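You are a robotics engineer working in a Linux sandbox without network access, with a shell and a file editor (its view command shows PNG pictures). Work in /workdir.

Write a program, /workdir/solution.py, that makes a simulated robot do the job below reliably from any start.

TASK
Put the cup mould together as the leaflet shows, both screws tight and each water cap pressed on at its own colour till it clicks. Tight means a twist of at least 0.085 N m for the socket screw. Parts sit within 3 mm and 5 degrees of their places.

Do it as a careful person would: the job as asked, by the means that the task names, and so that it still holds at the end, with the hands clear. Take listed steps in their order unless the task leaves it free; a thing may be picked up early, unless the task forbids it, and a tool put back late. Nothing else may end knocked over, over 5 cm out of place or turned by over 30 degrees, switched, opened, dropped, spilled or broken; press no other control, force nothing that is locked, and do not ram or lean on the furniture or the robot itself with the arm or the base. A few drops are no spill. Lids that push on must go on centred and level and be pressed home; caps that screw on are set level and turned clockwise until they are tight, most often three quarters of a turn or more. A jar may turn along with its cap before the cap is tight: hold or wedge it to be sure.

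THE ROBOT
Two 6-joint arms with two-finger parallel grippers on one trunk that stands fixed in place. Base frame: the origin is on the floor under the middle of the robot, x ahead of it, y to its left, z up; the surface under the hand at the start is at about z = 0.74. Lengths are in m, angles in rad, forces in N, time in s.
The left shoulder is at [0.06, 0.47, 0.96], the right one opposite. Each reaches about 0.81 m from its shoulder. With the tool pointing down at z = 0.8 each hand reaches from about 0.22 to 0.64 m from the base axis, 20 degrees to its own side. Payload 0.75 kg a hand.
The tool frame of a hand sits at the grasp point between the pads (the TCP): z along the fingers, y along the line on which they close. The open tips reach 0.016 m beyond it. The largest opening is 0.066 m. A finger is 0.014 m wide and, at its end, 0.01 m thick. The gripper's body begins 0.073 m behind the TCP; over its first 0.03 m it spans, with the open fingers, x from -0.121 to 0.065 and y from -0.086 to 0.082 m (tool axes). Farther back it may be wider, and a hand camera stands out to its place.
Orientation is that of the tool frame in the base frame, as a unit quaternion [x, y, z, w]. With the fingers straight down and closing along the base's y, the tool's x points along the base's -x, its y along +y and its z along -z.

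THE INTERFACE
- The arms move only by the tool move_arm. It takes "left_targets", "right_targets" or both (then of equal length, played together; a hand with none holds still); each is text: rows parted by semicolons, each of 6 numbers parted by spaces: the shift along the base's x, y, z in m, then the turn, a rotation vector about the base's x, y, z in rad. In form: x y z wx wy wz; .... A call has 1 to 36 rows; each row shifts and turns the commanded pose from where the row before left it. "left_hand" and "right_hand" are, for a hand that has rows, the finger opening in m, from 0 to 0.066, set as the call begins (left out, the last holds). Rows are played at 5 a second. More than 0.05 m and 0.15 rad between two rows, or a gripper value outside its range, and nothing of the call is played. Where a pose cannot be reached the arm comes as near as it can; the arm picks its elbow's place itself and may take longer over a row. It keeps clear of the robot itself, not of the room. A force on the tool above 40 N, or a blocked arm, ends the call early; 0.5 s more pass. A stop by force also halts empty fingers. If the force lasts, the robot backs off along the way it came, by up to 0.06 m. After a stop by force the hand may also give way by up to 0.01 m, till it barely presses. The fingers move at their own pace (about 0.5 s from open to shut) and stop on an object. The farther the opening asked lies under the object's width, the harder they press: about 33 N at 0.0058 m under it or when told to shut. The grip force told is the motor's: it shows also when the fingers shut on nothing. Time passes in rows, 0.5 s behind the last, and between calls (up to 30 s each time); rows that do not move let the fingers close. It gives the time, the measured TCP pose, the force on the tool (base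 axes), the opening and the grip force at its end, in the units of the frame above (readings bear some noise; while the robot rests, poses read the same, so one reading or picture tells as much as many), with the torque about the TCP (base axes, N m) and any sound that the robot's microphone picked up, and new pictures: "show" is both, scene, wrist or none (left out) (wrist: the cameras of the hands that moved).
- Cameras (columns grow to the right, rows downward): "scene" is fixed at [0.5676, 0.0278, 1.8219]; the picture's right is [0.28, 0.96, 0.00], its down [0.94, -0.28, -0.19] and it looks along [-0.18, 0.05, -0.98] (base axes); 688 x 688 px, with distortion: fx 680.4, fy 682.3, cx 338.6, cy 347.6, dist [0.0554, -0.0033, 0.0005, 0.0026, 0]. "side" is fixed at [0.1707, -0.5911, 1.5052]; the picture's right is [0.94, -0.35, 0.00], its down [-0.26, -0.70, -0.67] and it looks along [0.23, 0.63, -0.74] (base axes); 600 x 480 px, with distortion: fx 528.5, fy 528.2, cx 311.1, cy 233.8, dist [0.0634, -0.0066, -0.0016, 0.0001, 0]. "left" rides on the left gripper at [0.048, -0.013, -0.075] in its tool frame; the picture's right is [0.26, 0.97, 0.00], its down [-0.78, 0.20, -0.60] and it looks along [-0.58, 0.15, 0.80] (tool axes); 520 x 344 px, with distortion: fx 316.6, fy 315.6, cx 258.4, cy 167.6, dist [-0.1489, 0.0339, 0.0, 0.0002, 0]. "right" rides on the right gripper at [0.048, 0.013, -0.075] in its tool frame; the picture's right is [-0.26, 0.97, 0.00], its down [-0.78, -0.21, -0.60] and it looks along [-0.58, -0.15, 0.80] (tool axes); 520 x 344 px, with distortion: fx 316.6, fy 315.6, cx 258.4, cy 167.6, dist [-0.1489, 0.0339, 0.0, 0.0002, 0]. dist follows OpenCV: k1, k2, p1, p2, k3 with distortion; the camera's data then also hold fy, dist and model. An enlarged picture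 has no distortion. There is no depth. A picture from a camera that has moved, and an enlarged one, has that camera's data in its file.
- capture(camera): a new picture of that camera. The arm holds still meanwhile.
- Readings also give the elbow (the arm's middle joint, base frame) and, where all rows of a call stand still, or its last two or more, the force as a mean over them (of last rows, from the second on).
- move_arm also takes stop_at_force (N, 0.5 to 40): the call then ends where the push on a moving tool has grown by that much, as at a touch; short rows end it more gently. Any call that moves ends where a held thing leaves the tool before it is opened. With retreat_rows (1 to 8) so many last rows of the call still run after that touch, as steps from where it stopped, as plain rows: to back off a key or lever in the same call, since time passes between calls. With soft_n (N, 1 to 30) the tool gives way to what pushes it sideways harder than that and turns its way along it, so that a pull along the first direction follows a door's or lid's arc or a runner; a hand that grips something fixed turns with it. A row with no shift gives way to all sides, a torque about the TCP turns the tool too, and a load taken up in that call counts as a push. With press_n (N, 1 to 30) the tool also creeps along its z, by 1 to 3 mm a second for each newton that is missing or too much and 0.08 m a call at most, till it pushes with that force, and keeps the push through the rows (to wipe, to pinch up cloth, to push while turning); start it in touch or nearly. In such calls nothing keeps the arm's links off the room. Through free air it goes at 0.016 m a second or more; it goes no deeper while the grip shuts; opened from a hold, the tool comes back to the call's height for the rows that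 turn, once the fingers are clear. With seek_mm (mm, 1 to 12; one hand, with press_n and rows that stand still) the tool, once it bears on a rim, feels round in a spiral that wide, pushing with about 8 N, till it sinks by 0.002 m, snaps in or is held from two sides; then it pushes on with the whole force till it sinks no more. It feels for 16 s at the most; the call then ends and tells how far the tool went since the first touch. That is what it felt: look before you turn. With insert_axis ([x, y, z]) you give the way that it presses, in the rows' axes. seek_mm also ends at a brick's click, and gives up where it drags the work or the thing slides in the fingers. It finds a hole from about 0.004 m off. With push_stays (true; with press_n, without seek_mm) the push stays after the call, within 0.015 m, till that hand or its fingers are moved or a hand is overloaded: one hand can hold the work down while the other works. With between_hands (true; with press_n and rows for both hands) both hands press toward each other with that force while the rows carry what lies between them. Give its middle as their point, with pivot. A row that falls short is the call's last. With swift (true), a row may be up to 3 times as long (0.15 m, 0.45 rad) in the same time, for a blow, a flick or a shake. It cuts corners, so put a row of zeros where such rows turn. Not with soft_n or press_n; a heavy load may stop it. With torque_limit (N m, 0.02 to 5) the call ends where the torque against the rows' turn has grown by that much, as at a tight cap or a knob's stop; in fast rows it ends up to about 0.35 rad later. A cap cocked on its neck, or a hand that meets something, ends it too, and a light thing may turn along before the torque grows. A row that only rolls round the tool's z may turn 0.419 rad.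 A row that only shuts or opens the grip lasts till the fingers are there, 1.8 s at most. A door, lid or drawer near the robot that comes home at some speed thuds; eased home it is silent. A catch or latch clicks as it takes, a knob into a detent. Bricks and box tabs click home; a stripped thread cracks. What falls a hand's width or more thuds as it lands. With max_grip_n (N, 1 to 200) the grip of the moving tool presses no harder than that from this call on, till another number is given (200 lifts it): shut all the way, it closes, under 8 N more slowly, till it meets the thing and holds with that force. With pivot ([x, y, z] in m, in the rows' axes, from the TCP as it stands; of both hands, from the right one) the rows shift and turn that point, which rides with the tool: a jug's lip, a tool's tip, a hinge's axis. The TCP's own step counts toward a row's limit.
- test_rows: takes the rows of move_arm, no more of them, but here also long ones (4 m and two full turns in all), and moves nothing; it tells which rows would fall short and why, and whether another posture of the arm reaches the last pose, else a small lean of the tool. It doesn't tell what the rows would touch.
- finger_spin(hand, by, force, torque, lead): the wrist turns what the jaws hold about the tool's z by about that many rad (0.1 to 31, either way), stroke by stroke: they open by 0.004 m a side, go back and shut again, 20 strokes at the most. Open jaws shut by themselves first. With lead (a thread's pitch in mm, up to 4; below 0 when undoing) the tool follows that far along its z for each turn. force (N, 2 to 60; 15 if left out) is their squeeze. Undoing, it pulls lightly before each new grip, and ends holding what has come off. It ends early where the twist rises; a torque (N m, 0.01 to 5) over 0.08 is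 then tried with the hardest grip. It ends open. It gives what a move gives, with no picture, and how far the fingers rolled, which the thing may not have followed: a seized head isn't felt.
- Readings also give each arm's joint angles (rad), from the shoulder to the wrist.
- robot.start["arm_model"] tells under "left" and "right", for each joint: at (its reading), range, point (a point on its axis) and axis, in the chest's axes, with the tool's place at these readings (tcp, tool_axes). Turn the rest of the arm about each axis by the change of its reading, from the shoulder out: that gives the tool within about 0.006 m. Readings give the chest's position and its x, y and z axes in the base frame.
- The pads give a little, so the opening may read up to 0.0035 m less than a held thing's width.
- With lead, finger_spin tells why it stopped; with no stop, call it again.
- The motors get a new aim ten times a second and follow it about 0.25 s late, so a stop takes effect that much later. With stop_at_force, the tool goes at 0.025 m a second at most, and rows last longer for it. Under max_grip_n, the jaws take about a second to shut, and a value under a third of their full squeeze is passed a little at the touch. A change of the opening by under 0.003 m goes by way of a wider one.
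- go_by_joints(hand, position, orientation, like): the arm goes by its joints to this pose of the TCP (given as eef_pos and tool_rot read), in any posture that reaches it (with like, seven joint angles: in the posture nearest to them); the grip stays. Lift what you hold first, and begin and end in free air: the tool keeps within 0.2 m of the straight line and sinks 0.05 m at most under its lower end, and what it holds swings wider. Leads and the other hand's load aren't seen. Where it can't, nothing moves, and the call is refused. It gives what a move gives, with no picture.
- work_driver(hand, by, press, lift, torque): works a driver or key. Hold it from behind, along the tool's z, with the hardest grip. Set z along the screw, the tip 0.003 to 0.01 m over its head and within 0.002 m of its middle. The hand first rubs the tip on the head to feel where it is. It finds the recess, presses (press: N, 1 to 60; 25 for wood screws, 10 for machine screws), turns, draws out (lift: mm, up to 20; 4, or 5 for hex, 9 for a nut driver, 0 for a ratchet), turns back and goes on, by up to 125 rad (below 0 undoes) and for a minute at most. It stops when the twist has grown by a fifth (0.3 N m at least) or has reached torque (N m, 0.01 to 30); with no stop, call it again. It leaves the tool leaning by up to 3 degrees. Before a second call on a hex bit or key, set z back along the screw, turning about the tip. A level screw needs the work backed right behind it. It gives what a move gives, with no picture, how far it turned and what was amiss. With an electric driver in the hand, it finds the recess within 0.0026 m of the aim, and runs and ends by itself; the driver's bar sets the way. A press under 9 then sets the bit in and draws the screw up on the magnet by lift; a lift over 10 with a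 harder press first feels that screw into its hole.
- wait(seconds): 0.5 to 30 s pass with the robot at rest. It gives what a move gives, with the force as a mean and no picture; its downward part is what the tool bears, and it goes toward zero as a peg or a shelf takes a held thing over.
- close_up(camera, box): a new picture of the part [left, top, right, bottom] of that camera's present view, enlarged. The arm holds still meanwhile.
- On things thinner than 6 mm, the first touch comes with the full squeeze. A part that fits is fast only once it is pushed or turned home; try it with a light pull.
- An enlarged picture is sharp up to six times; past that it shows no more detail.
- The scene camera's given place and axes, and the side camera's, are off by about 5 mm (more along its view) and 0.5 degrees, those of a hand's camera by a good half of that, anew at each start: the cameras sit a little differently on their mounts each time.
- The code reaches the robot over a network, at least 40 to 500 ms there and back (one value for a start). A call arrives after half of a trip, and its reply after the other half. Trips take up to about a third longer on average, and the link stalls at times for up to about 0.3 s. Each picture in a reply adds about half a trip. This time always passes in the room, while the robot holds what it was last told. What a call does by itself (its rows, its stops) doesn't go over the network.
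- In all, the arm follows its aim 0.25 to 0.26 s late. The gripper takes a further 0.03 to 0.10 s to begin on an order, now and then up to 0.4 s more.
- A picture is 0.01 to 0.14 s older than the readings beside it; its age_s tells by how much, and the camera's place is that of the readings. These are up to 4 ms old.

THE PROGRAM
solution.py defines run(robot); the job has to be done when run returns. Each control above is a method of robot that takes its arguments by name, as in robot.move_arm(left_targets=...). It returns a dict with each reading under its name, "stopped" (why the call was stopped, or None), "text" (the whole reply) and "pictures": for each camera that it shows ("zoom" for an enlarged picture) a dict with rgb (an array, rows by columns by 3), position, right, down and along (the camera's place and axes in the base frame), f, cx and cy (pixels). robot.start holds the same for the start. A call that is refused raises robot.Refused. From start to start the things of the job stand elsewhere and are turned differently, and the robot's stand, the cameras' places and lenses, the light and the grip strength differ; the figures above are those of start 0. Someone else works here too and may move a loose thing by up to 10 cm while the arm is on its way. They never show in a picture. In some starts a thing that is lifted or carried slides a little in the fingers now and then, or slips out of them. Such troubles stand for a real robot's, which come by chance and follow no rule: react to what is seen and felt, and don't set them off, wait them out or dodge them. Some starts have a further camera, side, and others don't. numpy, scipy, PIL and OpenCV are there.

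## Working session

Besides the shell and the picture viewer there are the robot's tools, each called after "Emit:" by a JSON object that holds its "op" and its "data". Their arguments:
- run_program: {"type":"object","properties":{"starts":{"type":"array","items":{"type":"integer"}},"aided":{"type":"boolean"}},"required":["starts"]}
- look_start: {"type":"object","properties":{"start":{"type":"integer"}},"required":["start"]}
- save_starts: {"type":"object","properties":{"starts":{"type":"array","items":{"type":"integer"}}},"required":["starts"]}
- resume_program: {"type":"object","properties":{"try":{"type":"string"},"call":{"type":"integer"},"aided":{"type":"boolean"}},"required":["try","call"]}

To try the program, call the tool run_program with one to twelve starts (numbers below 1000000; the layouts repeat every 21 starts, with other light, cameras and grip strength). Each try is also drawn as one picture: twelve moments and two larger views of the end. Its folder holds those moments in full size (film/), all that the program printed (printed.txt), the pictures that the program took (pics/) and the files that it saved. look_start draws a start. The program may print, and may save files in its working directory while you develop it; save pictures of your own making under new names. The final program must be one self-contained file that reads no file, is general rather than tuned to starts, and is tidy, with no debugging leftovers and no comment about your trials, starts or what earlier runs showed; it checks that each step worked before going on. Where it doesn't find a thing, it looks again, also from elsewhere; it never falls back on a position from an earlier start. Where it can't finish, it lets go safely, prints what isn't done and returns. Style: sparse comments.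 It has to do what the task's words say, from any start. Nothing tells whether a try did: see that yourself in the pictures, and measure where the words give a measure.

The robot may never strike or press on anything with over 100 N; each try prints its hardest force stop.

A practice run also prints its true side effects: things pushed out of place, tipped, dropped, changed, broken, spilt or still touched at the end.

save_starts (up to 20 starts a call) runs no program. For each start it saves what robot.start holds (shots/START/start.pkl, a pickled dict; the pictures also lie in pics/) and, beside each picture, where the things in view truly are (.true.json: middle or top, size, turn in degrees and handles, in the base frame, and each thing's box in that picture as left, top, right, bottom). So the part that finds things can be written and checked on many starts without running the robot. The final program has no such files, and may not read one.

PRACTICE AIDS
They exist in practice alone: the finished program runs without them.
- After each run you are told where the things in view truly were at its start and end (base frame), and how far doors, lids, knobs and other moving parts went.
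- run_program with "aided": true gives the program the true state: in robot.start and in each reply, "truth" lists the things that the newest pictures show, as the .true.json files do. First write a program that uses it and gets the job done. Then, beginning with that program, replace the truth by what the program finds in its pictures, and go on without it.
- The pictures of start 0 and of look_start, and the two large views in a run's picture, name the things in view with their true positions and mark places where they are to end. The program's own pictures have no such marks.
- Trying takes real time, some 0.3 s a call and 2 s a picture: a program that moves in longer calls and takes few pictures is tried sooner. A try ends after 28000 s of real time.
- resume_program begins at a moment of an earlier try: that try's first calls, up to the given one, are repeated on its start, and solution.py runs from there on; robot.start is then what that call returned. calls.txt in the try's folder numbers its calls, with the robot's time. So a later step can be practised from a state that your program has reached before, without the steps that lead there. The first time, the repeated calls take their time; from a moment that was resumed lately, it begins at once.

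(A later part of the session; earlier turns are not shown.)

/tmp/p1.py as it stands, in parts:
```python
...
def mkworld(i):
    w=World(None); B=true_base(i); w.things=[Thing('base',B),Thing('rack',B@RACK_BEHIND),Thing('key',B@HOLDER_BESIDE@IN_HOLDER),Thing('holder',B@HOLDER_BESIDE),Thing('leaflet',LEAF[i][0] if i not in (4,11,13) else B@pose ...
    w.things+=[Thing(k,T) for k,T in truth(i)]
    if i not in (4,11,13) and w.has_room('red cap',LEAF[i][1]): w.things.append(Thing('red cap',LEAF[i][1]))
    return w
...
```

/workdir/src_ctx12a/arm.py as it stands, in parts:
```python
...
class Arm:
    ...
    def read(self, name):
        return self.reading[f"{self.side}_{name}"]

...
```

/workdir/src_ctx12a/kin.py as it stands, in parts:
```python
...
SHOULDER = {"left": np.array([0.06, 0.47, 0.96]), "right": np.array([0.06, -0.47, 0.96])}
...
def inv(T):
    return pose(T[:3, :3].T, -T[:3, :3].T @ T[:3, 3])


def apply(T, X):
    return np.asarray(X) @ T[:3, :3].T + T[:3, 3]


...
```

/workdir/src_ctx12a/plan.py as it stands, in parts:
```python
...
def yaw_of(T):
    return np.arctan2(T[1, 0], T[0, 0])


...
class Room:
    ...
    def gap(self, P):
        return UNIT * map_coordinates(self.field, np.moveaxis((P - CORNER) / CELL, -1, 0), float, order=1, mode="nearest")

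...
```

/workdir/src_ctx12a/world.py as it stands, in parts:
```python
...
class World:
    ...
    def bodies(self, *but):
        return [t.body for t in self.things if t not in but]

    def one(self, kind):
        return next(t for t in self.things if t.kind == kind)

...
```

```bash
cd /workdir && grep -n -A42 "screw \(left\|right\)" runs/024_start37/log.txt | cut -c1-220 | head -120
```

```text
503:[431 p117 864s 843r 113c] screw left 22.0 [(np.float64(1.0), np.float64(-1.19), 0.024, 0.055, 0.036, 0.0), (np.float64(1.5), np.float64(0.79), 0.024, 0.055, 0.025, 0.0)] [0.5531 0.0263 0.74  ] [0.4433 0.0774 0.81  ] 
504-[433 p118 870s 846r 113c]    locate 409 0.82 [-0.7 -0.8 -0.4  1.7 -3.1  2.2] 3.6
505-[433 p118 870s 846r 113c]    seen screw 0.67 [ 0.8  0.1 -0. ]
506-[435 p119 873s 849r 114c]    locate 356 0.79 [ 0.   0.2 -0.8 -0.3  2.8  1.7] 3.6
507-[435 p119 873s 849r 114c]    seen screw 0.66 [-0.1 -0.8 -0. ]
508-[435 p119 873s 849r 114c]    room 4.0 4.0 [0. 0. 0.]
509-[440 p119 882s 853r 114c]    at grasp [ 0.1  0.4  0.8  1.8 -3.3  6. ]
510-[441 p119 882s 853r 114c]    gripped 0.0076 26.7 [ 0.9  0.2  1.5  1.2 -6.1  7.6]
511-[442 p119 887s 857r 114c]    lifted 0.0076 [12.9, -9.6, 0.6]
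512-[443 p120 887s 858r 114c]    wide 0.34 0.62 [-0.3  1.  -0.7 -8.2 -3.5 -0.1]
513-[443 p120 887s 858r 114c]    in hand 0.62 [-0.78  0.08 -0.72] [ 0.01 -0.51 -0.  ]
514-[445 p121 891s 861r 114c]    in hand 0.71 [-0.74  0.16 -0.47] [ 0.01 -1.27  0.  ]
515-[445 p121 891s 861r 115c]    locate 525 0.88 [ 0.6 -0.6  0.6  3.2 -2.9  3.6] 2.7
516-[445 p121 891s 861r 115c]    top 0.93 [0.07 0.1 ]
517-[446 p121 893s 864r 116c]    posts 66 [array([-0.27,  0.03,  0.13]), array([-0.04, -0.22,  0.13])]
518-[446 p121 893s 864r 117c]    barred [-0.92  0.26  0.98 -0.    0.01] [ 1.45  0.58  0.92 -1.69  0.7 ] 1.0 1.03 -0.012 0.012
519-[446 p121 893s 865r 117c]    barred [-0.92  0.26  0.98 -0.    0.01] [ 1.45  0.58  0.92 -1.69  0.7 ] 1.0 1.19 -0.001 0.012
520-[449 p122 908s 875r 117c]    locate 634 0.92 [ 0.9 -1.3  1.3  1.1 -2.4 -0.3] 3.4
521-[450 p123 908s 876r 118c]    target 0.94 [ 0.04  1.21 -0.19]
522-[450 p123 908s 877r 118c]    barred [ 1.45  0.58  0.93 -1.69  0.7 ] [0.67 0.46 0.92 0.89 0.7 ] 1.0 0.54 -0.013 0.012
523-[450 p123 908s 877r 118c]    barred [ 1.45  0.58  0.93 -1.69  0.7 ] [0.67 0.46 0.92 0.89 0.7 ] 1.0 0.55 -0.014 0.012
524-[450 p123 908s 877r 118c]    barred [ 1.45  0.58  0.93 -1.69  0.7 ] [0.67 0.46 0.92 0.89 0.7 ] 1.0 0.39 0.01 0.012
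525-[453 p124 918s 885r 119c]    locate 548 0.86 [-1.2  0.2 -0.1  2.9 -1.5  0.1] 3.3
526-[454 p125 918s 886r 119c]    target 0.85 [0.24 0.11 0.27]
527-[454 p125 918s 888r 120c]    load 0.52 0.67 [ 0.19  0.62  0.28 40.6  18.   -0.1 ]
528-[454 p125 918s 888r 120c]    load 0.52 0.64 [-0.36  0.   -0.53 10.17  7.06 -0.06]
529-[454 p125 918s 888r 120c]    hovering [-4.14 -0.58  3.36  0.47  0.93 -0.06]
530-[462 p125 932s 899r 121c]    ready [-0.15  0.31  4.07  0.01 -0.27  0.87] [-0.6   1.04]
531-[463 p125 933s 900r 121c]    dipped [-0.1  -0.52 -0.9  -0.24 -0.04  1.  ] [-0.5, 0.5, 2.7]
532-[464 p126 933s 902r 121c]    locate 539 0.86 [ 1.   0.7  0.5  2.4 -2.5  0.2] 2.5
533-[465 p127 933s 904r 121c]    target 0.86 [-0.94  0.02 -0.27]
534-[465 p127 933s 904r 121c]    barred [0.68 0.46 0.92 0.88 0.7 ] [ 1.45  0.58  0.92 -1.69  0.7 ] 1.0 0.55 -0.014 0.012
535-[465 p127 933s 904r 122c]    barred [0.68 0.46 0.92 0.88 0.7 ] [ 1.45  0.58  0.92 -1.69  0.7 ] 1.0 0.56 -0.015 0.012
536-[465 p127 933s 905r 122c]    barred [0.68 0.46 0.92 0.88 0.7 ] [ 1.45  0.58  0.92 -1.69  0.7 ] 1.0 0.4 0.009 0.012
537-[468 p128 945s 913r 122c]    locate 613 0.91 [ 0.4 -1.1  1.3  0.5 -0.6  1. ] 3.3
538-[469 p129 945s 914r 122c]    target 0.96 [ 0.07  1.11 -0.1 ]
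539-[469 p129 945s 918r 125c]    load 0.5 0.75 [  0.07   1.05   1.84 -12.26   2.97   0.01]
540-[469 p129 945s 918r 125c]    load 0.5 0.52 [ -0.23  -1.06  -0.78   5.88 -12.96   0.29]
541-[469 p129 945s 918r 125c]    pecked [ 0.08 -0.92  1.16 -0.09 -0.7   1.01]
542-[478 p129 959s 928r 125c]    ready [ 2.94  0.35  6.53  0.37 -1.67  0.5 ] [ 1.16 -0.7 ]
543-[479 p129 961s 929r 125c]    dipped [ 0.74  0.03 -1.4   0.26 -0.81  0.55] [-0.5, 0.4, 2.4]
544-[480 p130 961s 930r 125c]    locate 606 0.93 [-0.1 -0.2  0.2  0.7 -1.2  0.9] 2.5
545-[481 p131 961s 931r 126c]    target 0.97 [0.18 0.67 0.23]
--
583:[523 p142 1044s 1042r 138c] screw left 36.0 [(np.float64(12.6), np.float64(-0.41), 0.019, 0.055, 0.036, 0.0), (np.float64(5.6), np.float64(-0.93), 0.019, 0.055, 0.025, 0.0)] [0.6173 0.0102 0.74  ] [0.48 0.34 0.74] Fa
584-[525 p143 1051s 1045r 138c]    locate 160 0.92 [ 0.5  0.   0.1 -0.4 -0.3  1.4] 3.7
585-[525 p143 1051s 1045r 138c]    seen screw 0.55 [-1.2  0.  -0. ]
586-[527 p144 1054s 1047r 138c]    locate 210 0.91 [ 0.7 -0.5 -0.1  0.8  2.3  0.2] 3.6
587-[527 p144 1054s 1048r 139c]    seen screw 0.54 [-0.1  0.6 -0. ]
588-[527 p144 1054s 1048r 139c]    room 0.8 3.7 [ 2.6 -2.3  2.9]
589-[541 p144 1076s 1058r 139c]    at grasp [-0.1  0.7 -0.6 10.1  9.9 -2.5]
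590-[542 p144 1077s 1059r 139c]    gripped 0.0 21.0 [ 0.1  0.6 -0.8  6.4  9.3 -3.1]
591-[542 p144 1077s 1059r 139c] TROUBLE the fingers missed the screw
592-[546 p145 1086s 1064r 139c]    locate 567 0.89 [ 0.2 -0.2 -0.3  4.9 -1.   1.5] 3.6
593-[546 p145 1086s 1064r 140c]    looking for ['screw']
594-[546 p145 1086s 1065r 141c]    spots 8
595-[546 p145 1086s 1065r 141c]    missing ['screw']
596-[557 p154 1097s 1077r 141c]    still there collar 0.86 1.0 [0. 0.]
597-[557 p154 1097s 1077r 142c]    still there red cap 0.74 1.0 [-0.  0.]
598-[557 p154 1097s 1077r 142c]    still there blue cap 0.74 1.0 [-0.  0.]
599-[557 p154 1097s 1077r 142c]    still there bush 0.79 1.0 [ 0. -0.]
600-[557 p154 1097s 1077r 142c]    looking for ['screw']
601-[557 p154 1097s 1093r 154c]    spots 111
602-[557 p154 1097s 1093r 154c]    missing ['screw']
603-[559 p155 1121s 1103r 157c]    locate 574 0.94 [ 0.3 -1.2 -0.1 -0.5  2.2  5.1] 3.8
604-[562 p157 1124s 1106r 157c]    locate 594 0.9 [ 0.4 -0.6  0.9  0.8  2.3  4.5] 3.8
605-[565 p159 1131s 1111r 158c]    locate 374 0.9 [ 0.7 -1.3  0.7  2.4 -0.8  1.1] 3.6
606-[566 p160 1131s 1137r 174c]    postures [(0.41, 0.1, 1.0, 0.1), (0.41, 0.1, 1.0, 0.1), (0.4, 0.1, 1.0, 0.1), (0.33, 0.4, 0.9, 0.1), (0.3, -0.0, -0.9, -0.5)]
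607-[566 p160 1131s 1137r 174c] NOTE examined screw False 0.41 [ 0.6152 -0.0085  0.7436] [0.13 0.98 0.14]
608-[566 p160 1131s 1138r 175c] TROUBLE no way to reach the screw
609-[569 p161 1153s 1146r 175c]    locate 554 0.89 [ 0.4 -0.7  0.6  3.6 -2.9  2.7] 3.6
610-[569 p161 1153s 1146r 175c]    looking for ['screw']
611-[569 p161 1153s 1148r 177c]    spots 7
612-[569 p161 1153s 1148r 177c]    missing ['screw']
613-[580 p170 1163s 1161r 177c]    still there collar 0.86 1.0 [0. 0.]
614-[580 p170 1163s 1161r 177c]    still there red cap 0.74 1.0 [-0.  0.]
615-[580 p170 1163s 1161r 178c]    still there blue cap 0.74 1.0 [-0.1  0. ]
616-[580 p170 1163s 1161r 178c]    still there bush 0.79 1.0 [ 0. -0.]
617-[580 p170 1163s 1161r 178c]    looking for ['screw']
618-[580 p170 1163s 1177r 192c]    spots 109
619-[580 p170 1163s 1177r 192c]    missing ['screw']
620-[582 p171 1190s 1191r 195c]    locate 728 0.89 [ 0.2 -0.6  0.1 -0.4  1.8  2.4] 3.8
621-[585 p173 1193s 1195r 196c]    locate 593 0.91 [-0.3 -0.7  0.1 -0.3  3.4  3.9] 3.7
622-[588 p175 1199s 1198r 196c]    locate 593 0.91 [-0.5 -1.4 -0.8  1.4 -0.2 -0.1] 3.6
623-[589 p176 1199s 1213r 210c]    postures [(0.33, -0.0, -0.9, -0.4), (0.32, -0.0, -0.9, -0.4), (0.31, 0.1, 1.0, 0.1), (0.31, 0.1, 1.0, 0.1), (0.3, 0.1, 1.0, 0.1)]
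624-[589 p176 1199s 1213r 210c] NOTE examined screw False 0.33 [0.6178 0.0103 0.7506] [-0.05 -0.91 -0.42]
625-[591 p177 1220s 1221r 210c]    locate 648 0.89 [ 1.6  1.2 -0.4  4.7 -1.7  2.3] 3.7
```

```bash
cd /workdir && export OMP_NUM_THREADS=1 OPENBLAS_NUM_THREADS=1; cat > dev/q1.py <<'E'
exec(open('dev/p1.py').read().split("if __name__")[0])
for i in range(21):
    w=mkworld(i); B=w.one('base').T
    print(i,'base',B[:2,3].round(3),round(np.degrees(yaw_of(B))),[( ((inv(B)@t.T)[:2,3]*1e3).round().tolist(), round(1e3*gap(apply(t.T,t.solids[0].skin),w.bodies(t)).min()),[round(np.linalg.norm((t.T[:3,3]-SHOULDER[s])[:2]),2) for s in SHOULDER]) for t in w.things if t.kind=='screw'])
E
python3 dev/q1.py | sed 's/np.float64//g'; ls runs/024_start37/film runs/024_start37/pics | head -30; cat dev/y1.py
```

```text
0 base [0.46 0.03] -90 [([-19.0, 118.0], 0, [(0.67), (0.73)]), ([17.0, 90.0], 27, [(0.67), (0.69)])]
1 base [ 0.46 -0.02] -90 [([58.0, 200.0], 44, [(0.81), (0.72)]), ([223.0, 81.0], 33, [(0.86), (0.53)])]
2 base [ 0.41 -0.07] -90 [([170.0, 31.0], 30, [(0.81), (0.45)]), ([213.0, 89.0], 25, [(0.87), (0.48)])]
3 base [ 0.46 -0.02] -90 [([-19.0, 93.0], 25, [(0.68), (0.68)]), ([90.0, 89.0], 26, [(0.76), (0.61)])]
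4 base [ 0.46 -0.02] -90 [([36.0, 84.0], 21, [(0.71), (0.64)]), ([123.0, 96.0], 22, [(0.79), (0.59)])]
5 base [0.51 0.18] -90 [([170.0, 102.0], 37, [(0.72), (0.73)]), ([206.0, 42.0], 50, [(0.7), (0.66)])]
6 base [0.46 0.08] -90 [([-26.0, 90.0], 27, [(0.61), (0.76)]), ([16.0, 181.0], 25, [(0.71), (0.79)])]
7 base [ 0.41 -0.02] -90 [([85.0, 154.0], 0, [(0.76), (0.62)]), ([187.0, 87.0], 27, [(0.81), (0.51)])]
8 base [0.51 0.03] -90 [([93.0, 90.0], 27, [(0.76), (0.68)]), ([33.0, 71.0], 10, [(0.7), (0.7)])]
9 base [0.46 0.03] -90 [([106.0, 196.0], 40, [(0.81), (0.71)]), ([219.0, 25.0], 35, [(0.78), (0.51)])]
10 base [ 0.46 -0.12] -90 [([-73.0, 94.0], 24, [(0.72), (0.65)]), ([103.0, 85.0], 22, [(0.85), (0.54)])]
11 base [0.46 0.08] -90 [([188.0, 170.0], 19, [(0.81), (0.68)]), ([88.0, 90.0], 27, [(0.68), (0.67)])]
12 base [ 0.46 -0.02] -90 [([40.0, 202.0], 35, [(0.8), (0.73)]), ([103.0, 111.0], 7, [(0.78), (0.62)])]
13 base [0.51 0.13] -90 [([-22.0, 166.0], 10, [(0.69), (0.88)]), ([162.0, 124.0], 30, [(0.76), (0.72)])]
14 base [ 0.46 -0.02] -90 [([156.0, 121.0], 24, [(0.83), (0.6)]), ([116.0, 196.0], 38, [(0.85), (0.68)])]
15 base [ 0.46 -0.02] -90 [([76.0, 116.0], 2, [(0.77), (0.64)]), ([84.0, 77.0], 15, [(0.75), (0.6)])]
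16 base [0.46 0.03] -90 [([8.0, 158.0], 2, [(0.72), (0.74)]), ([-7.0, 93.0], 25, [(0.66), (0.71)])]
17 base [0.46 0.03] -90 [([-74.0, 80.0], 17, [(0.6), (0.75)]), ([208.0, 88.0], 26, [(0.81), (0.57)])]
18 base [0.51 0.13] -90 [([-57.0, 91.0], 27, [(0.61), (0.85)]), ([38.0, 109.0], 9, [(0.67), (0.79)])]
19 base [0.46 0.03] -90 [([78.0, 197.0], 41, [(0.79), (0.73)]), ([86.0, 84.0], 21, [(0.71), (0.64)])]
runs/024_start37/film:
00_0s.png
01_83s.png
02_160s.png
03_263s.png
04_409s.png
05_631s.png
06_977s.png
07_1163s.png
08_1346s.png
09_1589s.png
10_1869s.png
11_2218s.png

runs/024_start37/pics:
000_left.json
000_left.png
000_right.json
000_right.png
000_scene.json
000_scene.png
000_side.json
000_side.png
006_scene.json
006_scene.png
007_zoom.json
007_zoom.png
008_zoom.json
008_zoom.png
010_zoom.json
import sys
exec(open('dev/sn.py').read())
def overlay(run,p,S,scale=2):
    v,s=snapview(run,p,S); w=snapworld(s); im=cv2.resize(v.rgb,None,fx=scale,fy=scale,interpolation=cv2.INTER_CUBIC)
    a=snaparm(s); a.locate(v,w.bodies(w.one('leaflet')),doubt=0.001)
    return v,s,w,a,im
if __name__=='__main__':
    run=sys.argv[1]; S=snaps(run); ims=[]
    for p in map(int,sys.argv[2:]):
        ims.append(cv2.resize(pic(run,p)[0],None,fx=1.5,fy=1.5,interpolation=cv2.INTER_CUBIC))
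    show(ims,2)Traceback (most recent call last):
  File "/workdir/dev/q1.py", line 3, in <module>
    w=mkworld(i); B=w.one('base').T
  File "<string>", line 6, in mkworld
  File "<string>", line 89, in true_base
ValueError: max() iterable argument is empty
```

```bash
cd /workdir && export OMP_NUM_THREADS=1 OPENBLAS_NUM_THREADS=1; python3 dev/y1.py 024_start37 143 144 145 157; grep -h "rack" runs/024_start37/log.txt | head -3; ls runs | grep -E "start(7|28|49|16|37)$"
```

```text
[13 p10 16s 58r 10c] rack 0.79 [ -0.1 137. ] -91.0
021_start7
022_start7
023_start7
024_start37
025_start37
026_start37
027_start37
028_start37
```

View /workdir/my/z.png

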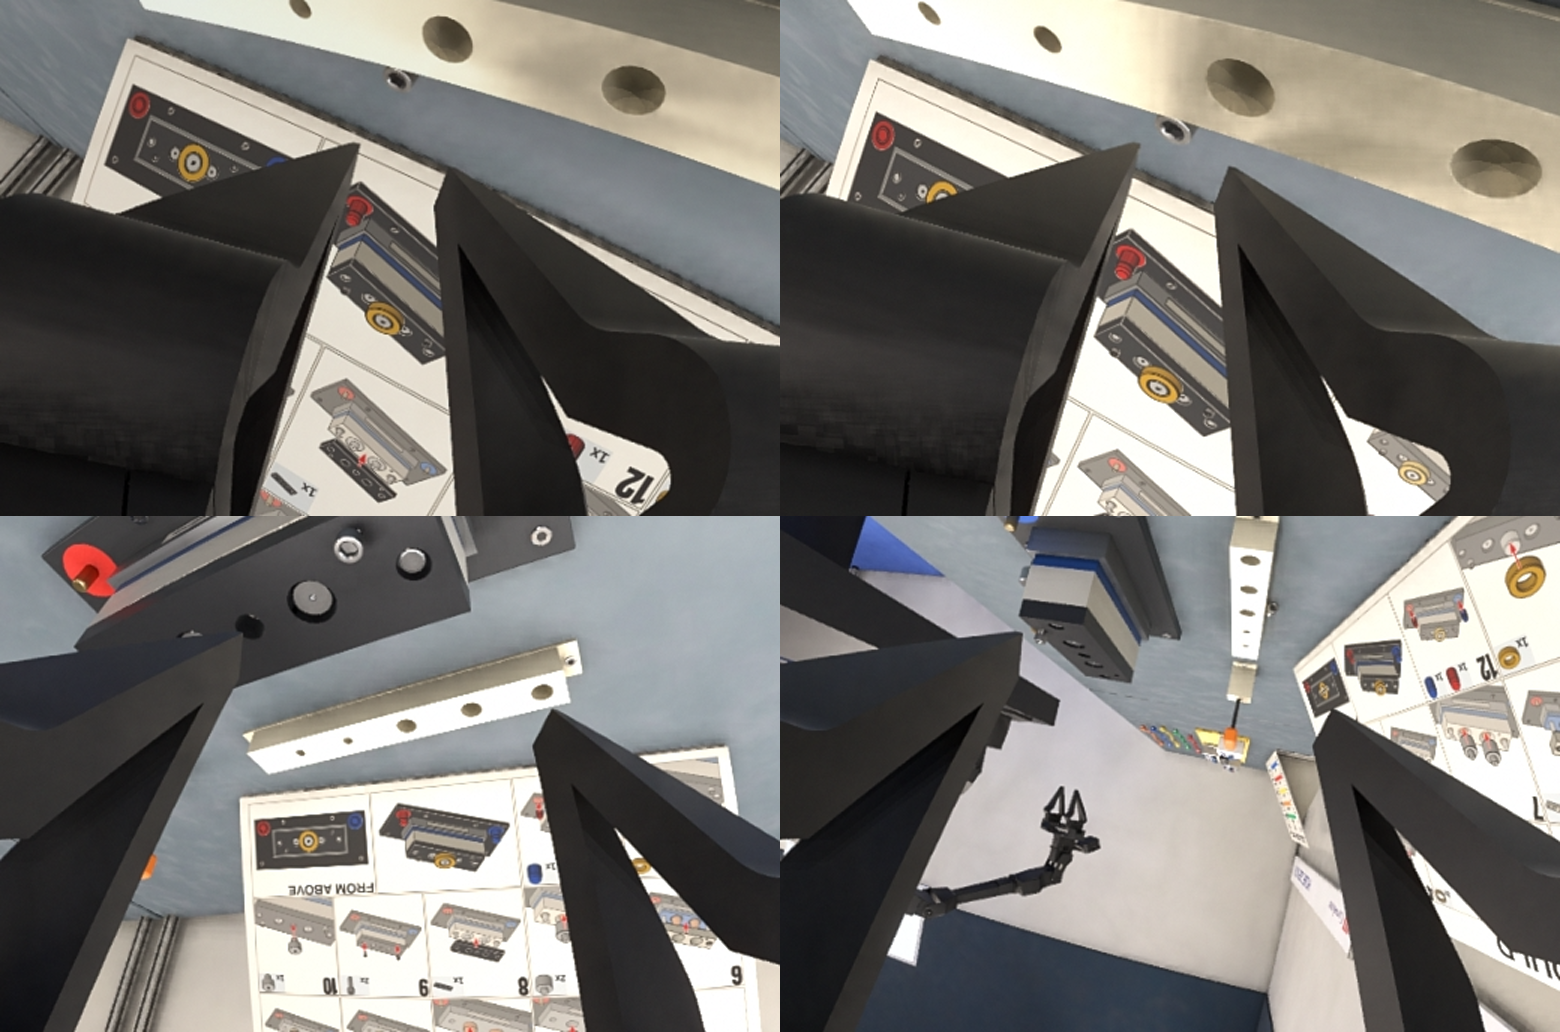

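```bash
cd /workdir && for r in 021_start7 022_start7 023_start7 023_start0 023_start13 023_start15 023_start12 024_start39 024_start36; do echo "== $r"; grep -E -A16 "\] screw (left|right)" runs/$r/log.txt 2>/dev/null| grep -E "screw (left|right)|room|at grasp|gripped|lifted|TROUBLE|not settled" | sed 's/np.float64//g' | cut -c1-200 | head -14; done; ls runs | tail -50 | tr '\n' ' '; cat dev/x_nip.py
```

```text
== 021_start7
== 022_start7
[510 p129 996s 800r 92c] screw right 8.0 [((0.1), (0.13), 0.024, 0.055, 0.025, 0.0), ((1.5), (2.36), 0.024, 0.055, 0.025, 0.0)] [ 0.4995 -0.2225  0.74  ] [ 0.4294 -0.0924  0.81  ] True
[525 p131 1032s 814r 92c]    at grasp 7 [-0.1 -0.1 -0.4 12.2  4.1  5.4]
[526 p131 1033s 815r 92c]    gripped 0.0089 24.1 [ 0.2 -0.5 -0.4 10.7  3.   3.2]
[527 p131 1038s 817r 92c]    lifted 0.0089 [0.2, -0.2, -3.5]
[577 p146 1144s 923r 101c] screw right 15.0 [((5.7), (-0.0), 0.024, 0.055, 0.036, 0.0), ((1.5), (2.62), 0.024, 0.055, 0.025, 0.0)] [ 0.5703 -0.1223  0.74  ] [0.3959 0.0217 0.81  ] True
[592 p148 1169s 936r 102c]    at grasp 10 [-1.  -2.  -3.1 -5.6  3.7 -1.9]
[593 p148 1170s 936r 102c]    gripped 0.0085 24.3 [-1.5 -1.4 -3.2 -2.1  6.1 -4.8]
[594 p148 1174s 939r 102c]    lifted 0.0085 [13.9, 11.0, 1.8]
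== 023_start7
== 023_start0
== 023_start13
== 023_start15
== 023_start12
== 024_start39
[415 p113 895s 798r 108c] screw left 22.0 [((14.0), (-0.8), 0.016, 0.055, 0.036, 0.0), ((1.5), (0.92), 0.024, 0.055, 0.025, 0.0)] [0.6209 0.0931 0.74  ] [0.5289 0.0748 0.81  ] True
[419 p115 907s 805r 109c]    room 1.3 3.0 [-2.6  2.6 -1.5]
[429 p115 924s 813r 109c] TROUBLE the left arm was stopped: stopped in row 5 (left hand): the force on the tool passed its limit at 40 N (the readings are from after the stop); the commanded pose is n
[442 p122 955s 853r 123c] screw left 8.0 [((0.4), (-0.53), 0.024, 0.055, 0.036, 0.0), ((1.5), (1.05), 0.024, 0.055, 0.025, 0.0)] [0.6041 0.1883 0.74  ] [0.496  0.1892 0.81  ] True
[446 p124 974s 862r 124c]    room 4.0 4.0 [0. 0. 0.]
[455 p124 989s 869r 125c]    at grasp [ 0.8 -1.1  1.1 -2.9 -3.3  1.6]
[456 p124 990s 869r 125c]    gripped 0.0001 22.9 [ 2.5 -1.1  3.5 -1.8 -9.5  0.5]
[456 p124 990s 869r 125c] TROUBLE the fingers missed the screw
[477 p138 1044s 944r 162c] screw left 29.0 [((20.9), (-1.06), 0.016, 0.055, 0.036, 0.0), ((1.8), (1.44), 0.024, 0.055, 0.025, 0.0)] [0.6212 0.0924 0.74  ] [0.496  0.1892 0.81  ] True
[481 p140 1076s 958r 163c]    room 0.7 2.0 [-1.3  0.3 -0.5]
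[491 p140 1094s 967r 163c] TROUBLE the left arm was stopped: stopped in row 4 (left hand): the force on the tool passed its limit at 49 N (the readings are from after the stop); the commanded pose is 
[504 p147 1127s 997r 176c] screw left 41.0 [((4.7), (0.0), 0.019, 0.055, 0.033, 0.0), ((8.0), (0.39), 0.024, 0.055, 0.025, 0.0)] [0.6083 0.1868 0.7429] [0.5289 0.0748 0.81  ] True
[508 p149 1144s 1005r 177c]    room 2.9 3.6 [-1. -0.  0.]
[526 p149 1172s 1018r 177c] NOTE not settled [  2.4   2.6   1.5   5.8 -20.3   8.1]
== 024_start36
[547 p133 1098s 1018r 144c] screw right 22.0 [((0.4), (1.18), 0.024, 0.055, 0.034, 0.0), ((1.5), (2.49), 0.024, 0.055, 0.025, 0.0)] [ 0.5378 -0.1041  0.74  ] [0.4436 0.0365 0.81  ] True
[553 p135 1122s 1033r 145c]    room 4.0 4.0 [0. 0. 0.]
[560 p135 1135s 1038r 145c]    at grasp [ 0.   0.6  0.4 -3.3 -8.6 -2.7]
[561 p135 1136s 1039r 145c]    gripped 0.0086 33.0 [ -0.5   1.    0.2  -6.1 -10.2   0.2]
[562 p135 1140s 1042r 145c]    lifted 0.0086 [1.5, 2.1, -3.9]
[612 p150 1251s 1183r 161c] screw right 15.0 [((4.9), (0.0), 0.024, 0.055, 0.036, 0.0), ((1.5), (2.36), 0.024, 0.055, 0.025, 0.0)] [ 0.5767 -0.0961  0.74  ] [ 0.4777 -0.0775  0.81  ] True
[616 p152 1259s 1189r 161c]    room 3.0 4.0 [-1.  -0.  -0.3]
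[631 p152 1281s 1201r 162c] NOTE not settled [-0.2  1.9  4.6 13.4  0.2  8.8]
[650 p152 1308s 1214r 162c]    at grasp [-1.1  0.3 -0.5 -2.   2.8 -0.1]
[651 p152 1308s 1215r 162c]    gripped 0.0079 33.0 [-1.6  0.4  1.9 -7.2  3.  -1.5]
[652 p152 1313s 1219r 162c]    lifted 0.0075 [11.7, 10.2, 0.0]
018_start5 018_start6 019_start0 019_start10 019_start5 020_start0 020_start10 020_start13 020_start2 020_start5 020_start6 021_start0 021_start1 021_start10 021_start11 021_start14 021_start15 021_start2 021_start3 021_start4 021_start5 021_start7 021_start8 022_start0 022_start10 022_start11 022_start14 022_start15 022_start2 022_start3 022_start7 022_start8 023_start0 023_start7 024_start20 024_start27 024_start30 024_start34 024_start36 024_start37 024_start38 024_start39 024_start40 024_start54 025_start37 025_start39 026_start37 026_start39 027_start37 028_start37 

def nipple(job):
    world = job.world
    base = world.one("base").T
    best = (np.inf,)
    for s, arm in product((1, -1), job.arms):
        p = apply(base, (s * NIPPLE[0] * MM, NIPPLE[1] * MM, 0))
        for yaw in np.radians(np.arange(0, 360, 10)):
            Ts = np.array([pose(tool_rot(yaw + d), p + (0.014 + 0.0153) * UP) for d in (0, -0.5)])
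            c = strain(arm, np.array([Ts, raised(Ts, 0.06)])).max() + crowding(Room(world.bodies()), apply_each(raised(Ts, 0.012), hand_points(arm.side, 0.022, 14)).reshape(-1, 3)) if arm.reaches(Ts).all() else np.inf
            best = min(best, (c, arm, p, yaw), key=first)
    c, arm, p, yaw = best
    log("NOTE nipple", c, arm.side, p, yaw)

    def at(tip, x, d=0):
        R = tool_rot(yaw + d)
        return pose(R, p + (tip + 0.0153) * UP - R[:, 0] * x)

    def roll(tag, angle, n, **k):
        q0 = arm.q
        try:
            arm.play([arm.aim @ pose(rz(angle * (i + 1) / n)) for i in range(n)] + [arm.aim @ pose(rz(angle))] * 3, **k)
            s = "ran"
        except Stop as e:
            s = str(e)[-40:]
        log("  roll", tag, k, s, ((arm.q - q0) * 1e3).round(), arm.read("wrist_torque"), arm.read("contact_force"), arm.width, arm.read("gripper_force"),
            "lag", round((ik(arm.side, arm.aim) - arm.q)[5] * 1e3, 1))

    job.travel(arm, arm.way_up(at(0.05, 0)), 0.022)
    for tip, x in ((0.0145, 0.0005), (0.0222, 0.001)):
        for k in [{}, "open", {}] + [{"torque_limit": l} for l in (0.04, 0.06, 0.08, 0.1, 0.12, 0.15, 0.19)] + [{"max_grip_n": 12}, {"max_grip_n": 200}, "spin"]:
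            arm.line(at(0.034, x), 0.005)
            if k in ({}, "spin"):
                job.sight(arm)
            arm.line(at(tip + 0.002, x), 0.004)
            arm.settle(at(tip, x), p + 0.025 * UP, np.array([0.0006, 0.0006, 0.0006, 0.02, 0.02, 0.05]), 6)
            e = (inv(arm.tool()) @ np.r_[p + 0.025 * UP, 1])[:3] * 1e3
            if k == "open":
                roll("open", 0.4, 8)
            elif k == "spin":
                arm.relax()
                for a in (dict(torque=0.1, lead=0.01), dict(torque=0.2, lead=0.01), dict(lead=0.01)):
                    try:
                        arm.call(job.robot.finger_spin, hand=arm.side, by=1.0, force=60, **a)
                        log("  spin", a, arm.reading["stopped"], {k: v for k, v in arm.reading.items() if not k.startswith(("left", "right", "chest", "text", "pic"))})
                    except job.robot.Refused as r:
                        log("  refused", r)
                arm.lose_aim()
            else:
                arm.play([fk(arm.side, arm.q + arm.sag(arm.q))] * 2, 0, **({"max_grip_n": k["max_grip_n"]} if "max_grip_n" in k else {}))
                arm.set_fingers(0)
                roll(f"tip {tip} at {e.round(1)}", 0.4, 8, **k)
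            arm.set_fingers(0.022)
            arm.line(raised(arm.tool(), 0.02), 0.01, free=False)
    arm.go(arm.way_up(arm.tool())[1:])


def run(robot):
    LOGFILE.append(open("log.txt", "w"))
    robot = Counted(robot)
    try:
        job = Job(robot)
        WORLD.append(job.world)
        job.clear_view()
        job.world.find_parts(*job.world.find_fixtures("scene"))
        for arm in job.arms:
            job.calibrate(arm)
        nipple(job)
        key = job.world.one("key")
        for turn in (0, 0.9):
            job.look_round(key.T[:3, 3] + 0.04 * UP, turn)
    except Exception:
        traceback.print_exc(file=LOGFILE[0])
        NOTES.append(traceback.format_exc()[-300:])
    LOGFILE[0].close()
    print("\n".join(NOTES[-20:]))
```

```bash
cd /workdir && grep -n -B62 -A12 "TROUBLE" runs/024_start34/log.txt | sed 's/np.float64//g' | cut -c1-190 | head -110
```

```text
51-[21 p13 70s 163r 33c]    still there screw 0.0 0.0 [0. 0.]
52-[21 p13 70s 164r 33c]    still there ring 0.8 0.46 [-1.   0.6]
53-[21 p13 70s 164r 33c]    still there collar 0.82 0.81 [-0.8  0.3]
54-[21 p13 70s 164r 33c]    still there insert 0.64 1.0 [-0.8  1.2]
55-[21 p13 70s 164r 33c]    still there bush 0.55 1.0 [-0.3 -0.3]
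56-[32 p18 107s 186r 35c]    locate 947 0.86 [ -8.5  14.8   0.8  73.5   4.4 -55.6] 40.0
57-[32 p18 107s 187r 36c]    locate 990 0.91 [-1.2 -1.4 -0.4  2.7 -0.3  0.7] 3.0
58-[32 p18 107s 188r 36c]    locate 1002 0.82 [ 0.6 -0.7 -0.4 -3.7  1.4  0.2] 2.4
59-[32 p18 107s 190r 37c]    locate 1047 0.86 [ 1.7  3.   1.5 -0.6 -1.5  2.5] 2.9
60-[32 p18 107s 191r 37c]    locate 170 0.9 [ 1.6  1.7 -0.5 -0.4 -0.5  0.6] 2.4
61-[32 p18 107s 191r 37c]    still there core 0.66 1.0 [-0.3 -0.6]
62-[32 p18 107s 191r 37c]    still there screw 0.0 0.0 [0. 0.]
63-[32 p18 107s 191r 37c]    still there ring 0.76 0.93 [-1.  -0.8]
64-[32 p18 107s 191r 37c]    still there ring 0.85 1.0 [-0.4 -0.3]
65-[32 p18 107s 192r 37c]    still there collar 0.83 0.48 [-0.5 -0.4]
66-[32 p18 107s 192r 37c]    still there blue cap 0.0 0.0 [0. 0.]
67-[32 p18 107s 192r 37c]    still there red cap 0.75 0.69 [-0.6  0.1]
68-[32 p18 107s 192r 37c]    still there screw 0.0 0.0 [0. 0.]
69-[32 p18 107s 192r 37c]    still there ring 0.0 0.0 [ 1.3 -1.2]
70-[32 p18 107s 192r 38c]    still there collar 0.83 0.81 [ 0.8 -0.8]
71-[32 p18 107s 192r 38c]    still there pillar 0.0 0.0 [0. 0.]
72-[32 p18 107s 192r 38c]    still there red cap 0.0 0.0 [0. 0.]
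73-[32 p18 107s 192r 38c]    still there screw 0.0 0.0 [0. 0.]
74-[32 p18 107s 193r 38c]    still there ring 0.75 0.89 [0.1 1. ]
75-[32 p18 107s 193r 38c]    still there ring 0.82 1.0 [-0.3  0.8]
76-[32 p18 107s 193r 38c]    still there collar 0.83 0.97 [-0.1  1.1]
77-[32 p18 107s 193r 38c]    still there insert 0.54 1.0 [-0.2  1. ]
78-[32 p18 107s 193r 38c]    still there insert 0.64 0.94 [0. 1.]
79-[32 p18 107s 193r 38c]    still there collar 0.84 1.0 [-0.3 -0.3]
80-[32 p18 107s 193r 38c]    still there blue cap 0.63 1.0 [-0.4  0.5]
81-[32 p18 107s 193r 38c]    still there red cap 0.69 0.92 [-0.2  0.6]
82-[32 p18 107s 217r 46c] core right 46.0 [((0.8), (-0.13), 0.044, 0.055, 0.025, 0.0), ((5.6), (2.49), 0.044, 0.055, 0.03, 0.0)] [ 0.6352 -0.2226  0.74  ] [0.5084 0.1083 0.752 ] True
83-[34 p19 126s 225r 46c]    locate 123 0.88 [-1.2  1.2  0.4 -0.5  6.1 -6. ] 5.0
84-[34 p19 126s 225r 46c]    seen core 0.62 [ 0.6 -0.5 -0. ]
85-[36 p20 129s 228r 47c]    locate 137 0.88 [ 0.  -0.3 -0.  -1.   4.   4.6] 4.4
86-[36 p20 129s 228r 47c]    seen core 0.64 [-0.1  0.2  0. ]
87-[36 p20 129s 228r 47c]    room 4.0 4.0 [0. 0. 0.]
88-[42 p20 141s 235r 47c]    at grasp [-1.1  1.   0.3 10.6  7.6  8.2]
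89-[43 p20 142s 235r 47c]    gripped 0.0288 32.7 [-0.8  0.5  0.4 10.5  3.4  6.3]
90-[44 p20 146s 239r 47c]    lifted 0.0288 [2.3, 0.9, -6.5]
91-[45 p21 146s 241r 48c]    wide 0.79 0.82 [ -0.8   0.1  -0.7  -6.7 -14.4   0.1]
92-[45 p21 146s 241r 48c]    in hand 0.79 [-0.38 -0.18 -0.71] [-0.27 -0.71 -0.  ]
93-[47 p22 152s 247r 48c]    in hand 0.87 [-0.48 -0.26 -0.76] [-0.43 -0.77 -0.  ]
94-[47 p22 152s 247r 48c]    locate 264 0.96 [ 0.7  0.2  1.2  0.9  0.5 -3.3] 3.5
95-[49 p23 154s 249r 48c]    in hand 0.87 [-0.23 -0.31 -0.74] [-0.52 -1.02 -0.  ]
96-[49 p23 154s 249r 48c]    locate 259 0.94 [-0.2 -0.2 -0.1 -1.4 -1.3 -0.3] 2.0
97-[49 p23 154s 249r 48c]    hover [ 0.17 -3.06 24.87 -0.26 -0.08 -0.3 ]
98-[55 p23 163s 256r 48c]    ready [-1.25 -0.57  0.3   0.08  0.4   0.72] [-0.36 -1.4 ]
99-[56 p23 165s 257r 48c]    touch [ 0.86 -0.82 22.93  0.03 -0.29  0.67] [-1.2, -1.7, 0.2]
100-[57 p23 168s 260r 48c]    rubbed [-3.26 -0.28 10.29  0.06  1.08  0.86] [-6.0, -7.2, 0.6]
101-[58 p24 168s 262r 49c]    wide 0.67 0.77 [ -0.1  -0.2  -0.   91.1 -62.   -1.4]
102-[58 p24 168s 262r 49c]    in hand 0.77 [ 2.8  -0.22 -0.54] [-0.27 -7.34 -0.04]
103-[58 p24 168s 262r 49c]    locate 259 0.96 [ 0.3  0.5  1.2  1.5 -1.8 -2.1] 2.9
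104-[58 p24 168s 262r 49c]    now at [ 0.49 -0.12 11.51  0.33 -5.38  0.71]
105-[59 p24 172s 265r 49c]    down [ 0.46 -1.01  7.32  0.18 -2.67  0.  ] [-0.7, -0.3, -0.5]
106-[60 p24 175s 267r 49c]    down [-0.26  0.12  5.47 -0.16 -2.63 -0.05] [8.4, 11.2, -1.3]
107-[61 p24 176s 268r 49c]    pressed 6 [-0.39 -0.28  5.6  -0.35 -2.68  0.05] [9.0, 10.9, 2.9]
108-[62 p25 176s 269r 49c]    in hand 0.72 [ 3.78 -0.17 -0.46] [-0.15 -9.12 -0.03]
109-[62 p25 176s 269r 49c]    locate 250 0.95 [ 0.1  0.1 -0.   0.1  1.5 -1.6] 2.9
110-[62 p25 176s 269r 49c]    sits [ 0.66 -0.19  5.54 -0.16 -4.44 -0.01]
111-[63 p25 179s 270r 49c]    down [-1.96 -0.22  5.59 -0.09 -3.17 -0.1 ] [9.5, 12.4, -4.4]
112-[64 p25 181s 272r 49c]       TEXT stopped in row 5 (right hand): the force on the tool passed its limit at 40 N (the readings are from after the stop); the commanded pose is now the meas
113:[64 p25 181s 272r 49c] TROUBLE the right arm was stopped: stopped in row 5 (right hand): the force on the tool passed its limit at 40 N (the readings are from after the stop); the comman
114-[65 p25 183s 273r 49c]       TEXT stopped in row 9 (right hand): the force on the tool passed its limit at 40 N (the readings are from after the stop); the commanded pose is now the meas
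115:[65 p25 183s 273r 49c] TROUBLE the right arm was stopped: stopped in row 9 (right hand): the force on the tool passed its limit at 40 N (the readings are from after the stop); the comman
116-[66 p25 185s 276r 49c]       TEXT stopped in row 8 (right hand): the force on the tool passed its limit at 40 N (the readings are from after the stop); the commanded pose is now the meas
117:[66 p25 185s 276r 49c] TROUBLE the right arm was stopped: stopped in row 8 (right hand): the force on the tool passed its limit at 40 N (the readings are from after the stop); the comman
118-[67 p25 187s 277r 49c]       TEXT stopped in row 6 (right hand): the force on the tool passed its limit at 40 N (the readings are from after the stop); the commanded pose is now the meas
119:[67 p25 187s 277r 49c] TROUBLE the right arm was stopped: stopped in row 6 (right hand): the force on the tool passed its limit at 40 N (the readings are from after the stop); the comman
120-[68 p25 189s 279r 49c]       TEXT stopped in row 6 (right hand): the force on the tool passed its limit at 40 N (the readings are from after the stop); the commanded pose is now the meas
121:[68 p25 189s 279r 49c] TROUBLE the right arm was stopped: stopped in row 6 (right hand): the force on the tool passed its limit at 40 N (the readings are from after the stop); the comman
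122-[69 p25 190s 280r 49c]       TEXT stopped in row 6 (right hand): the force on the tool passed its limit at 40 N (the readings are from after the stop); the commanded pose is now the meas
123:[69 p25 190s 280r 49c] TROUBLE the right arm was stopped: stopped in row 6 (right hand): the force on the tool passed its limit at 40 N (the readings are from after the stop); the comman
124-[70 p25 192s 281r 49c]       TEXT stopped in row 7 (right hand): the force on the tool passed its limit at 40 N (the readings are from after the stop); the commanded pose is now the meas
125:[70 p25 192s 281r 49c] TROUBLE the right arm was stopped: stopped in row 7 (right hand): the force on the tool passed its limit at 40 N (the readings are from after the stop); the comman
126-[71 p25 195s 283r 50c]       TEXT stopped in row 8 (right hand): the force on the tool passed its limit at 40 N (the readings are from after the stop); the commanded pose is now the meas
127:[71 p25 195s 283r 50c] TROUBLE the right arm was stopped: stopped in row 8 (right hand): the force on the tool passed its limit at 40 N (the readings are from after the stop); the comman
128-[72 p25 196s 284r 50c]       TEXT stopped in row 6 (right hand): the force on the tool passed its limit at 40 N (the readings are from after the stop); the commanded pose is now the meas
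129:[72 p25 196s 284r 50c] TROUBLE the right arm was stopped: stopped in row 6 (right hand): the force on the tool passed its limit at 40 N (the readings are from after the stop); the comman
130-[73 p25 199s 287r 50c]       TEXT stopped in row 9 (right hand): the force on the tool passed its limit at 40 N (the readings are from after the stop); the commanded pose is now the meas
131:[73 p25 199s 287r 50c] TROUBLE the right arm was stopped: stopped in row 9 (right hand): the force on the tool passed its limit at 40 N (the readings are from after the stop); the comman
132-[73 p25 199s 287r 50c] NOTE gave up: the right arm was stopped: stopped in row 9 (right hand): the force on the tool passed its limit at 40 N (the readings are from after the stop); the 
133-[74 p25 201s 288r 50c]       TEXT stopped in row 9 (right hand): the force on the tool passed its limit at 40 N (the readings are from after the stop); the commanded pose is now the meas
134-Traceback (most recent call last):
135-  File "solution.py", line 2795, in work
136-    self.assemble()
137-    ~~~~~~~~~~~~~^^
138-  File "solution.py", line 2774, in assemble
139-    self.recover()
140-    ~~~~~~~~~~~~^^
141-  File "solution.py", line 2722, in recover
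142-    self.free_hands()
143-    ~~~~~~~~~~~~~~~^^
```

```bash
cd /workdir && for r in runs/024_start{30,38,40,54,27,36,20}; do echo "== $r"; grep -E "TROUBLE|examined|NOTE end|slow fit|not settled" $r/log.txt | sed 's/np.float64//g' | cut -c1-150 | head -14; done
```

```text
== runs/024_start30
[268 p77 613s 612r 90c] NOTE slow fit pillar 5
[903 p211 2028s 1953r 195c] TROUBLE the right arm was stopped: stopped in row 2 (right hand): the held thing left the tool; the commanded pose is now 
[1432 p339 3182s 2949r 303c] NOTE slow fit blue cap 5
[1442 p341 3207s 2966r 304c] NOTE end
== runs/024_start38
[108 p37 273s 304r 52c] NOTE slow fit core 3
[713 p168 1575s 1544r 155c] TROUBLE the right arm was stopped: stopped in row 2 (right hand): the held thing left the tool; the commanded pose is now 
[1219 p283 2737s 2574r 247c] NOTE end
== runs/024_start40
[190 p59 416s 457r 68c] NOTE slow fit ring 3
[407 p111 840s 777r 102c] TROUBLE the runner is not where it was
[1115 p264 2403s 2336r 231c] NOTE slow fit red cap 7
[1244 p300 2636s 2690r 252c] TROUBLE the blue cap does not go home
[1283 p310 2715s 2735r 257c] NOTE end
== runs/024_start54
[262 p74 531s 543r 80c] TROUBLE the left arm was stopped: stopped in row 10 (left hand): the held thing left the tool; the commanded pose is now the m
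[408 p107 824s 761r 107c] NOTE slow fit insert 3
[422 p111 848s 787r 110c] TROUBLE the insert is not where it was
[437 p118 896s 832r 124c] NOTE examined insert True 0.6 [ 0.3444 -0.2432  0.76  ] [0. 0. 1.]
[1199 p288 2530s 2514r 268c] NOTE end
== runs/024_start27
[287 p87 584s 608r 88c] NOTE slow fit cavity 3
[1036 p247 2129s 2090r 218c] NOTE not settled [  1.5   0.    2.   -2.9 -13.5  11.9]
[1125 p266 2299s 2222r 232c] NOTE end
== runs/024_start36
[298 p83 602s 621r 86c] TROUBLE the left arm was stopped: stopped in row 19 (left hand): the held thing left the tool; the commanded pose is now the m
[375 p101 771s 738r 102c] TROUBLE the insert is not where it was
[388 p108 809s 782r 121c] NOTE examined insert True 0.55 [ 0.4572 -0.208   0.76  ] [0. 0. 1.]
[448 p118 926s 876r 128c] NOTE not settled [  2.3   0.3   3.3 -12.4 -23.5  -9.2]
[465 p118 950s 893r 129c] NOTE not settled [  1.6  -0.7   3.   -6.7 -33.4   3.4]
[484 p118 978s 912r 129c] NOTE not settled [  2.7   0.3   3.2 -10.2 -35.   -5.1]
[484 p118 978s 912r 129c] TROUBLE the fingers do not get round the part
[631 p152 1281s 1201r 162c] NOTE not settled [-0.2  1.9  4.6 13.4  0.2  8.8]
[1223 p254 2268s 2239r 212c] TROUBLE the screw does not run down
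[2101 p401 3632s 3990r 274c] TROUBLE the screw does not run down
[2694 p501 4491s 5252r 316c] TROUBLE the screw does not run down
[2752 p509 4573s 5400r 320c] NOTE end
== runs/024_start20
[76 p27 230s 300r 54c] TROUBLE the right arm was stopped: stopped in row 15 (right hand): the held thing left the tool; the commanded pose is now the 
[100 p42 305s 384r 87c] NOTE examined core True 0.59 [ 0.5929 -0.1427  0.755 ] [ 0.06 -1.    0.  ]
[569 p159 1414s 1274r 188c] TROUBLE the right arm was stopped: stopped in row 9 (right hand): the held thing left the tool; the commanded pose is now 
[592 p173 1482s 1348r 221c] NOTE examined screw False 0.11 [ 0.4472 -0.144   0.7443] [0.99 0.06 0.11]
[592 p173 1482s 1350r 222c] NOTE examined screw False 0 [ 0.78  -0.192  0.752] [0. 0. 1.]
[602 p179 1530s 1401r 244c] NOTE examined screw False 0.37 [0.4415 0.0349 0.7537] [ 0.47 -0.87  0.13]
[602 p179 1530s 1404r 245c] TROUBLE no way to reach the screw
[625 p193 1614s 1483r 277c] NOTE examined screw True 0.27 [0.3834 0.0364 0.8337] [ 0.04  0.93 -0.37]
[635 p199 1656s 1532r 296c] NOTE examined screw False 0.14 [ 0.45   -0.139   0.7443] [ 0.66 -0.74  0.11]
[635 p199 1656s 1534r 298c] NOTE examined screw False 0 [ 0.78  -0.196  0.752] [0. 0. 1.]
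[645 p205 1705s 1575r 315c] NOTE examined screw False 0.28 [0.4491 0.0354 0.7605] [-0.38 -0.79 -0.48]
[654 p211 1741s 1615r 336c] NOTE examined screw False 0.3 [0.4338 0.0312 0.7563] [0.92 0.37 0.11]
[667 p219 1805s 1673r 367c] NOTE examined screw True 0.28 [0.4352 0.0285 0.7563] [0.83 0.55 0.11]
[685 p228 1896s 1758r 405c] NOTE examined screw True 0.23 [ 0.441  -0.1311  0.7604] [-0.66  0.3   0.69]
```

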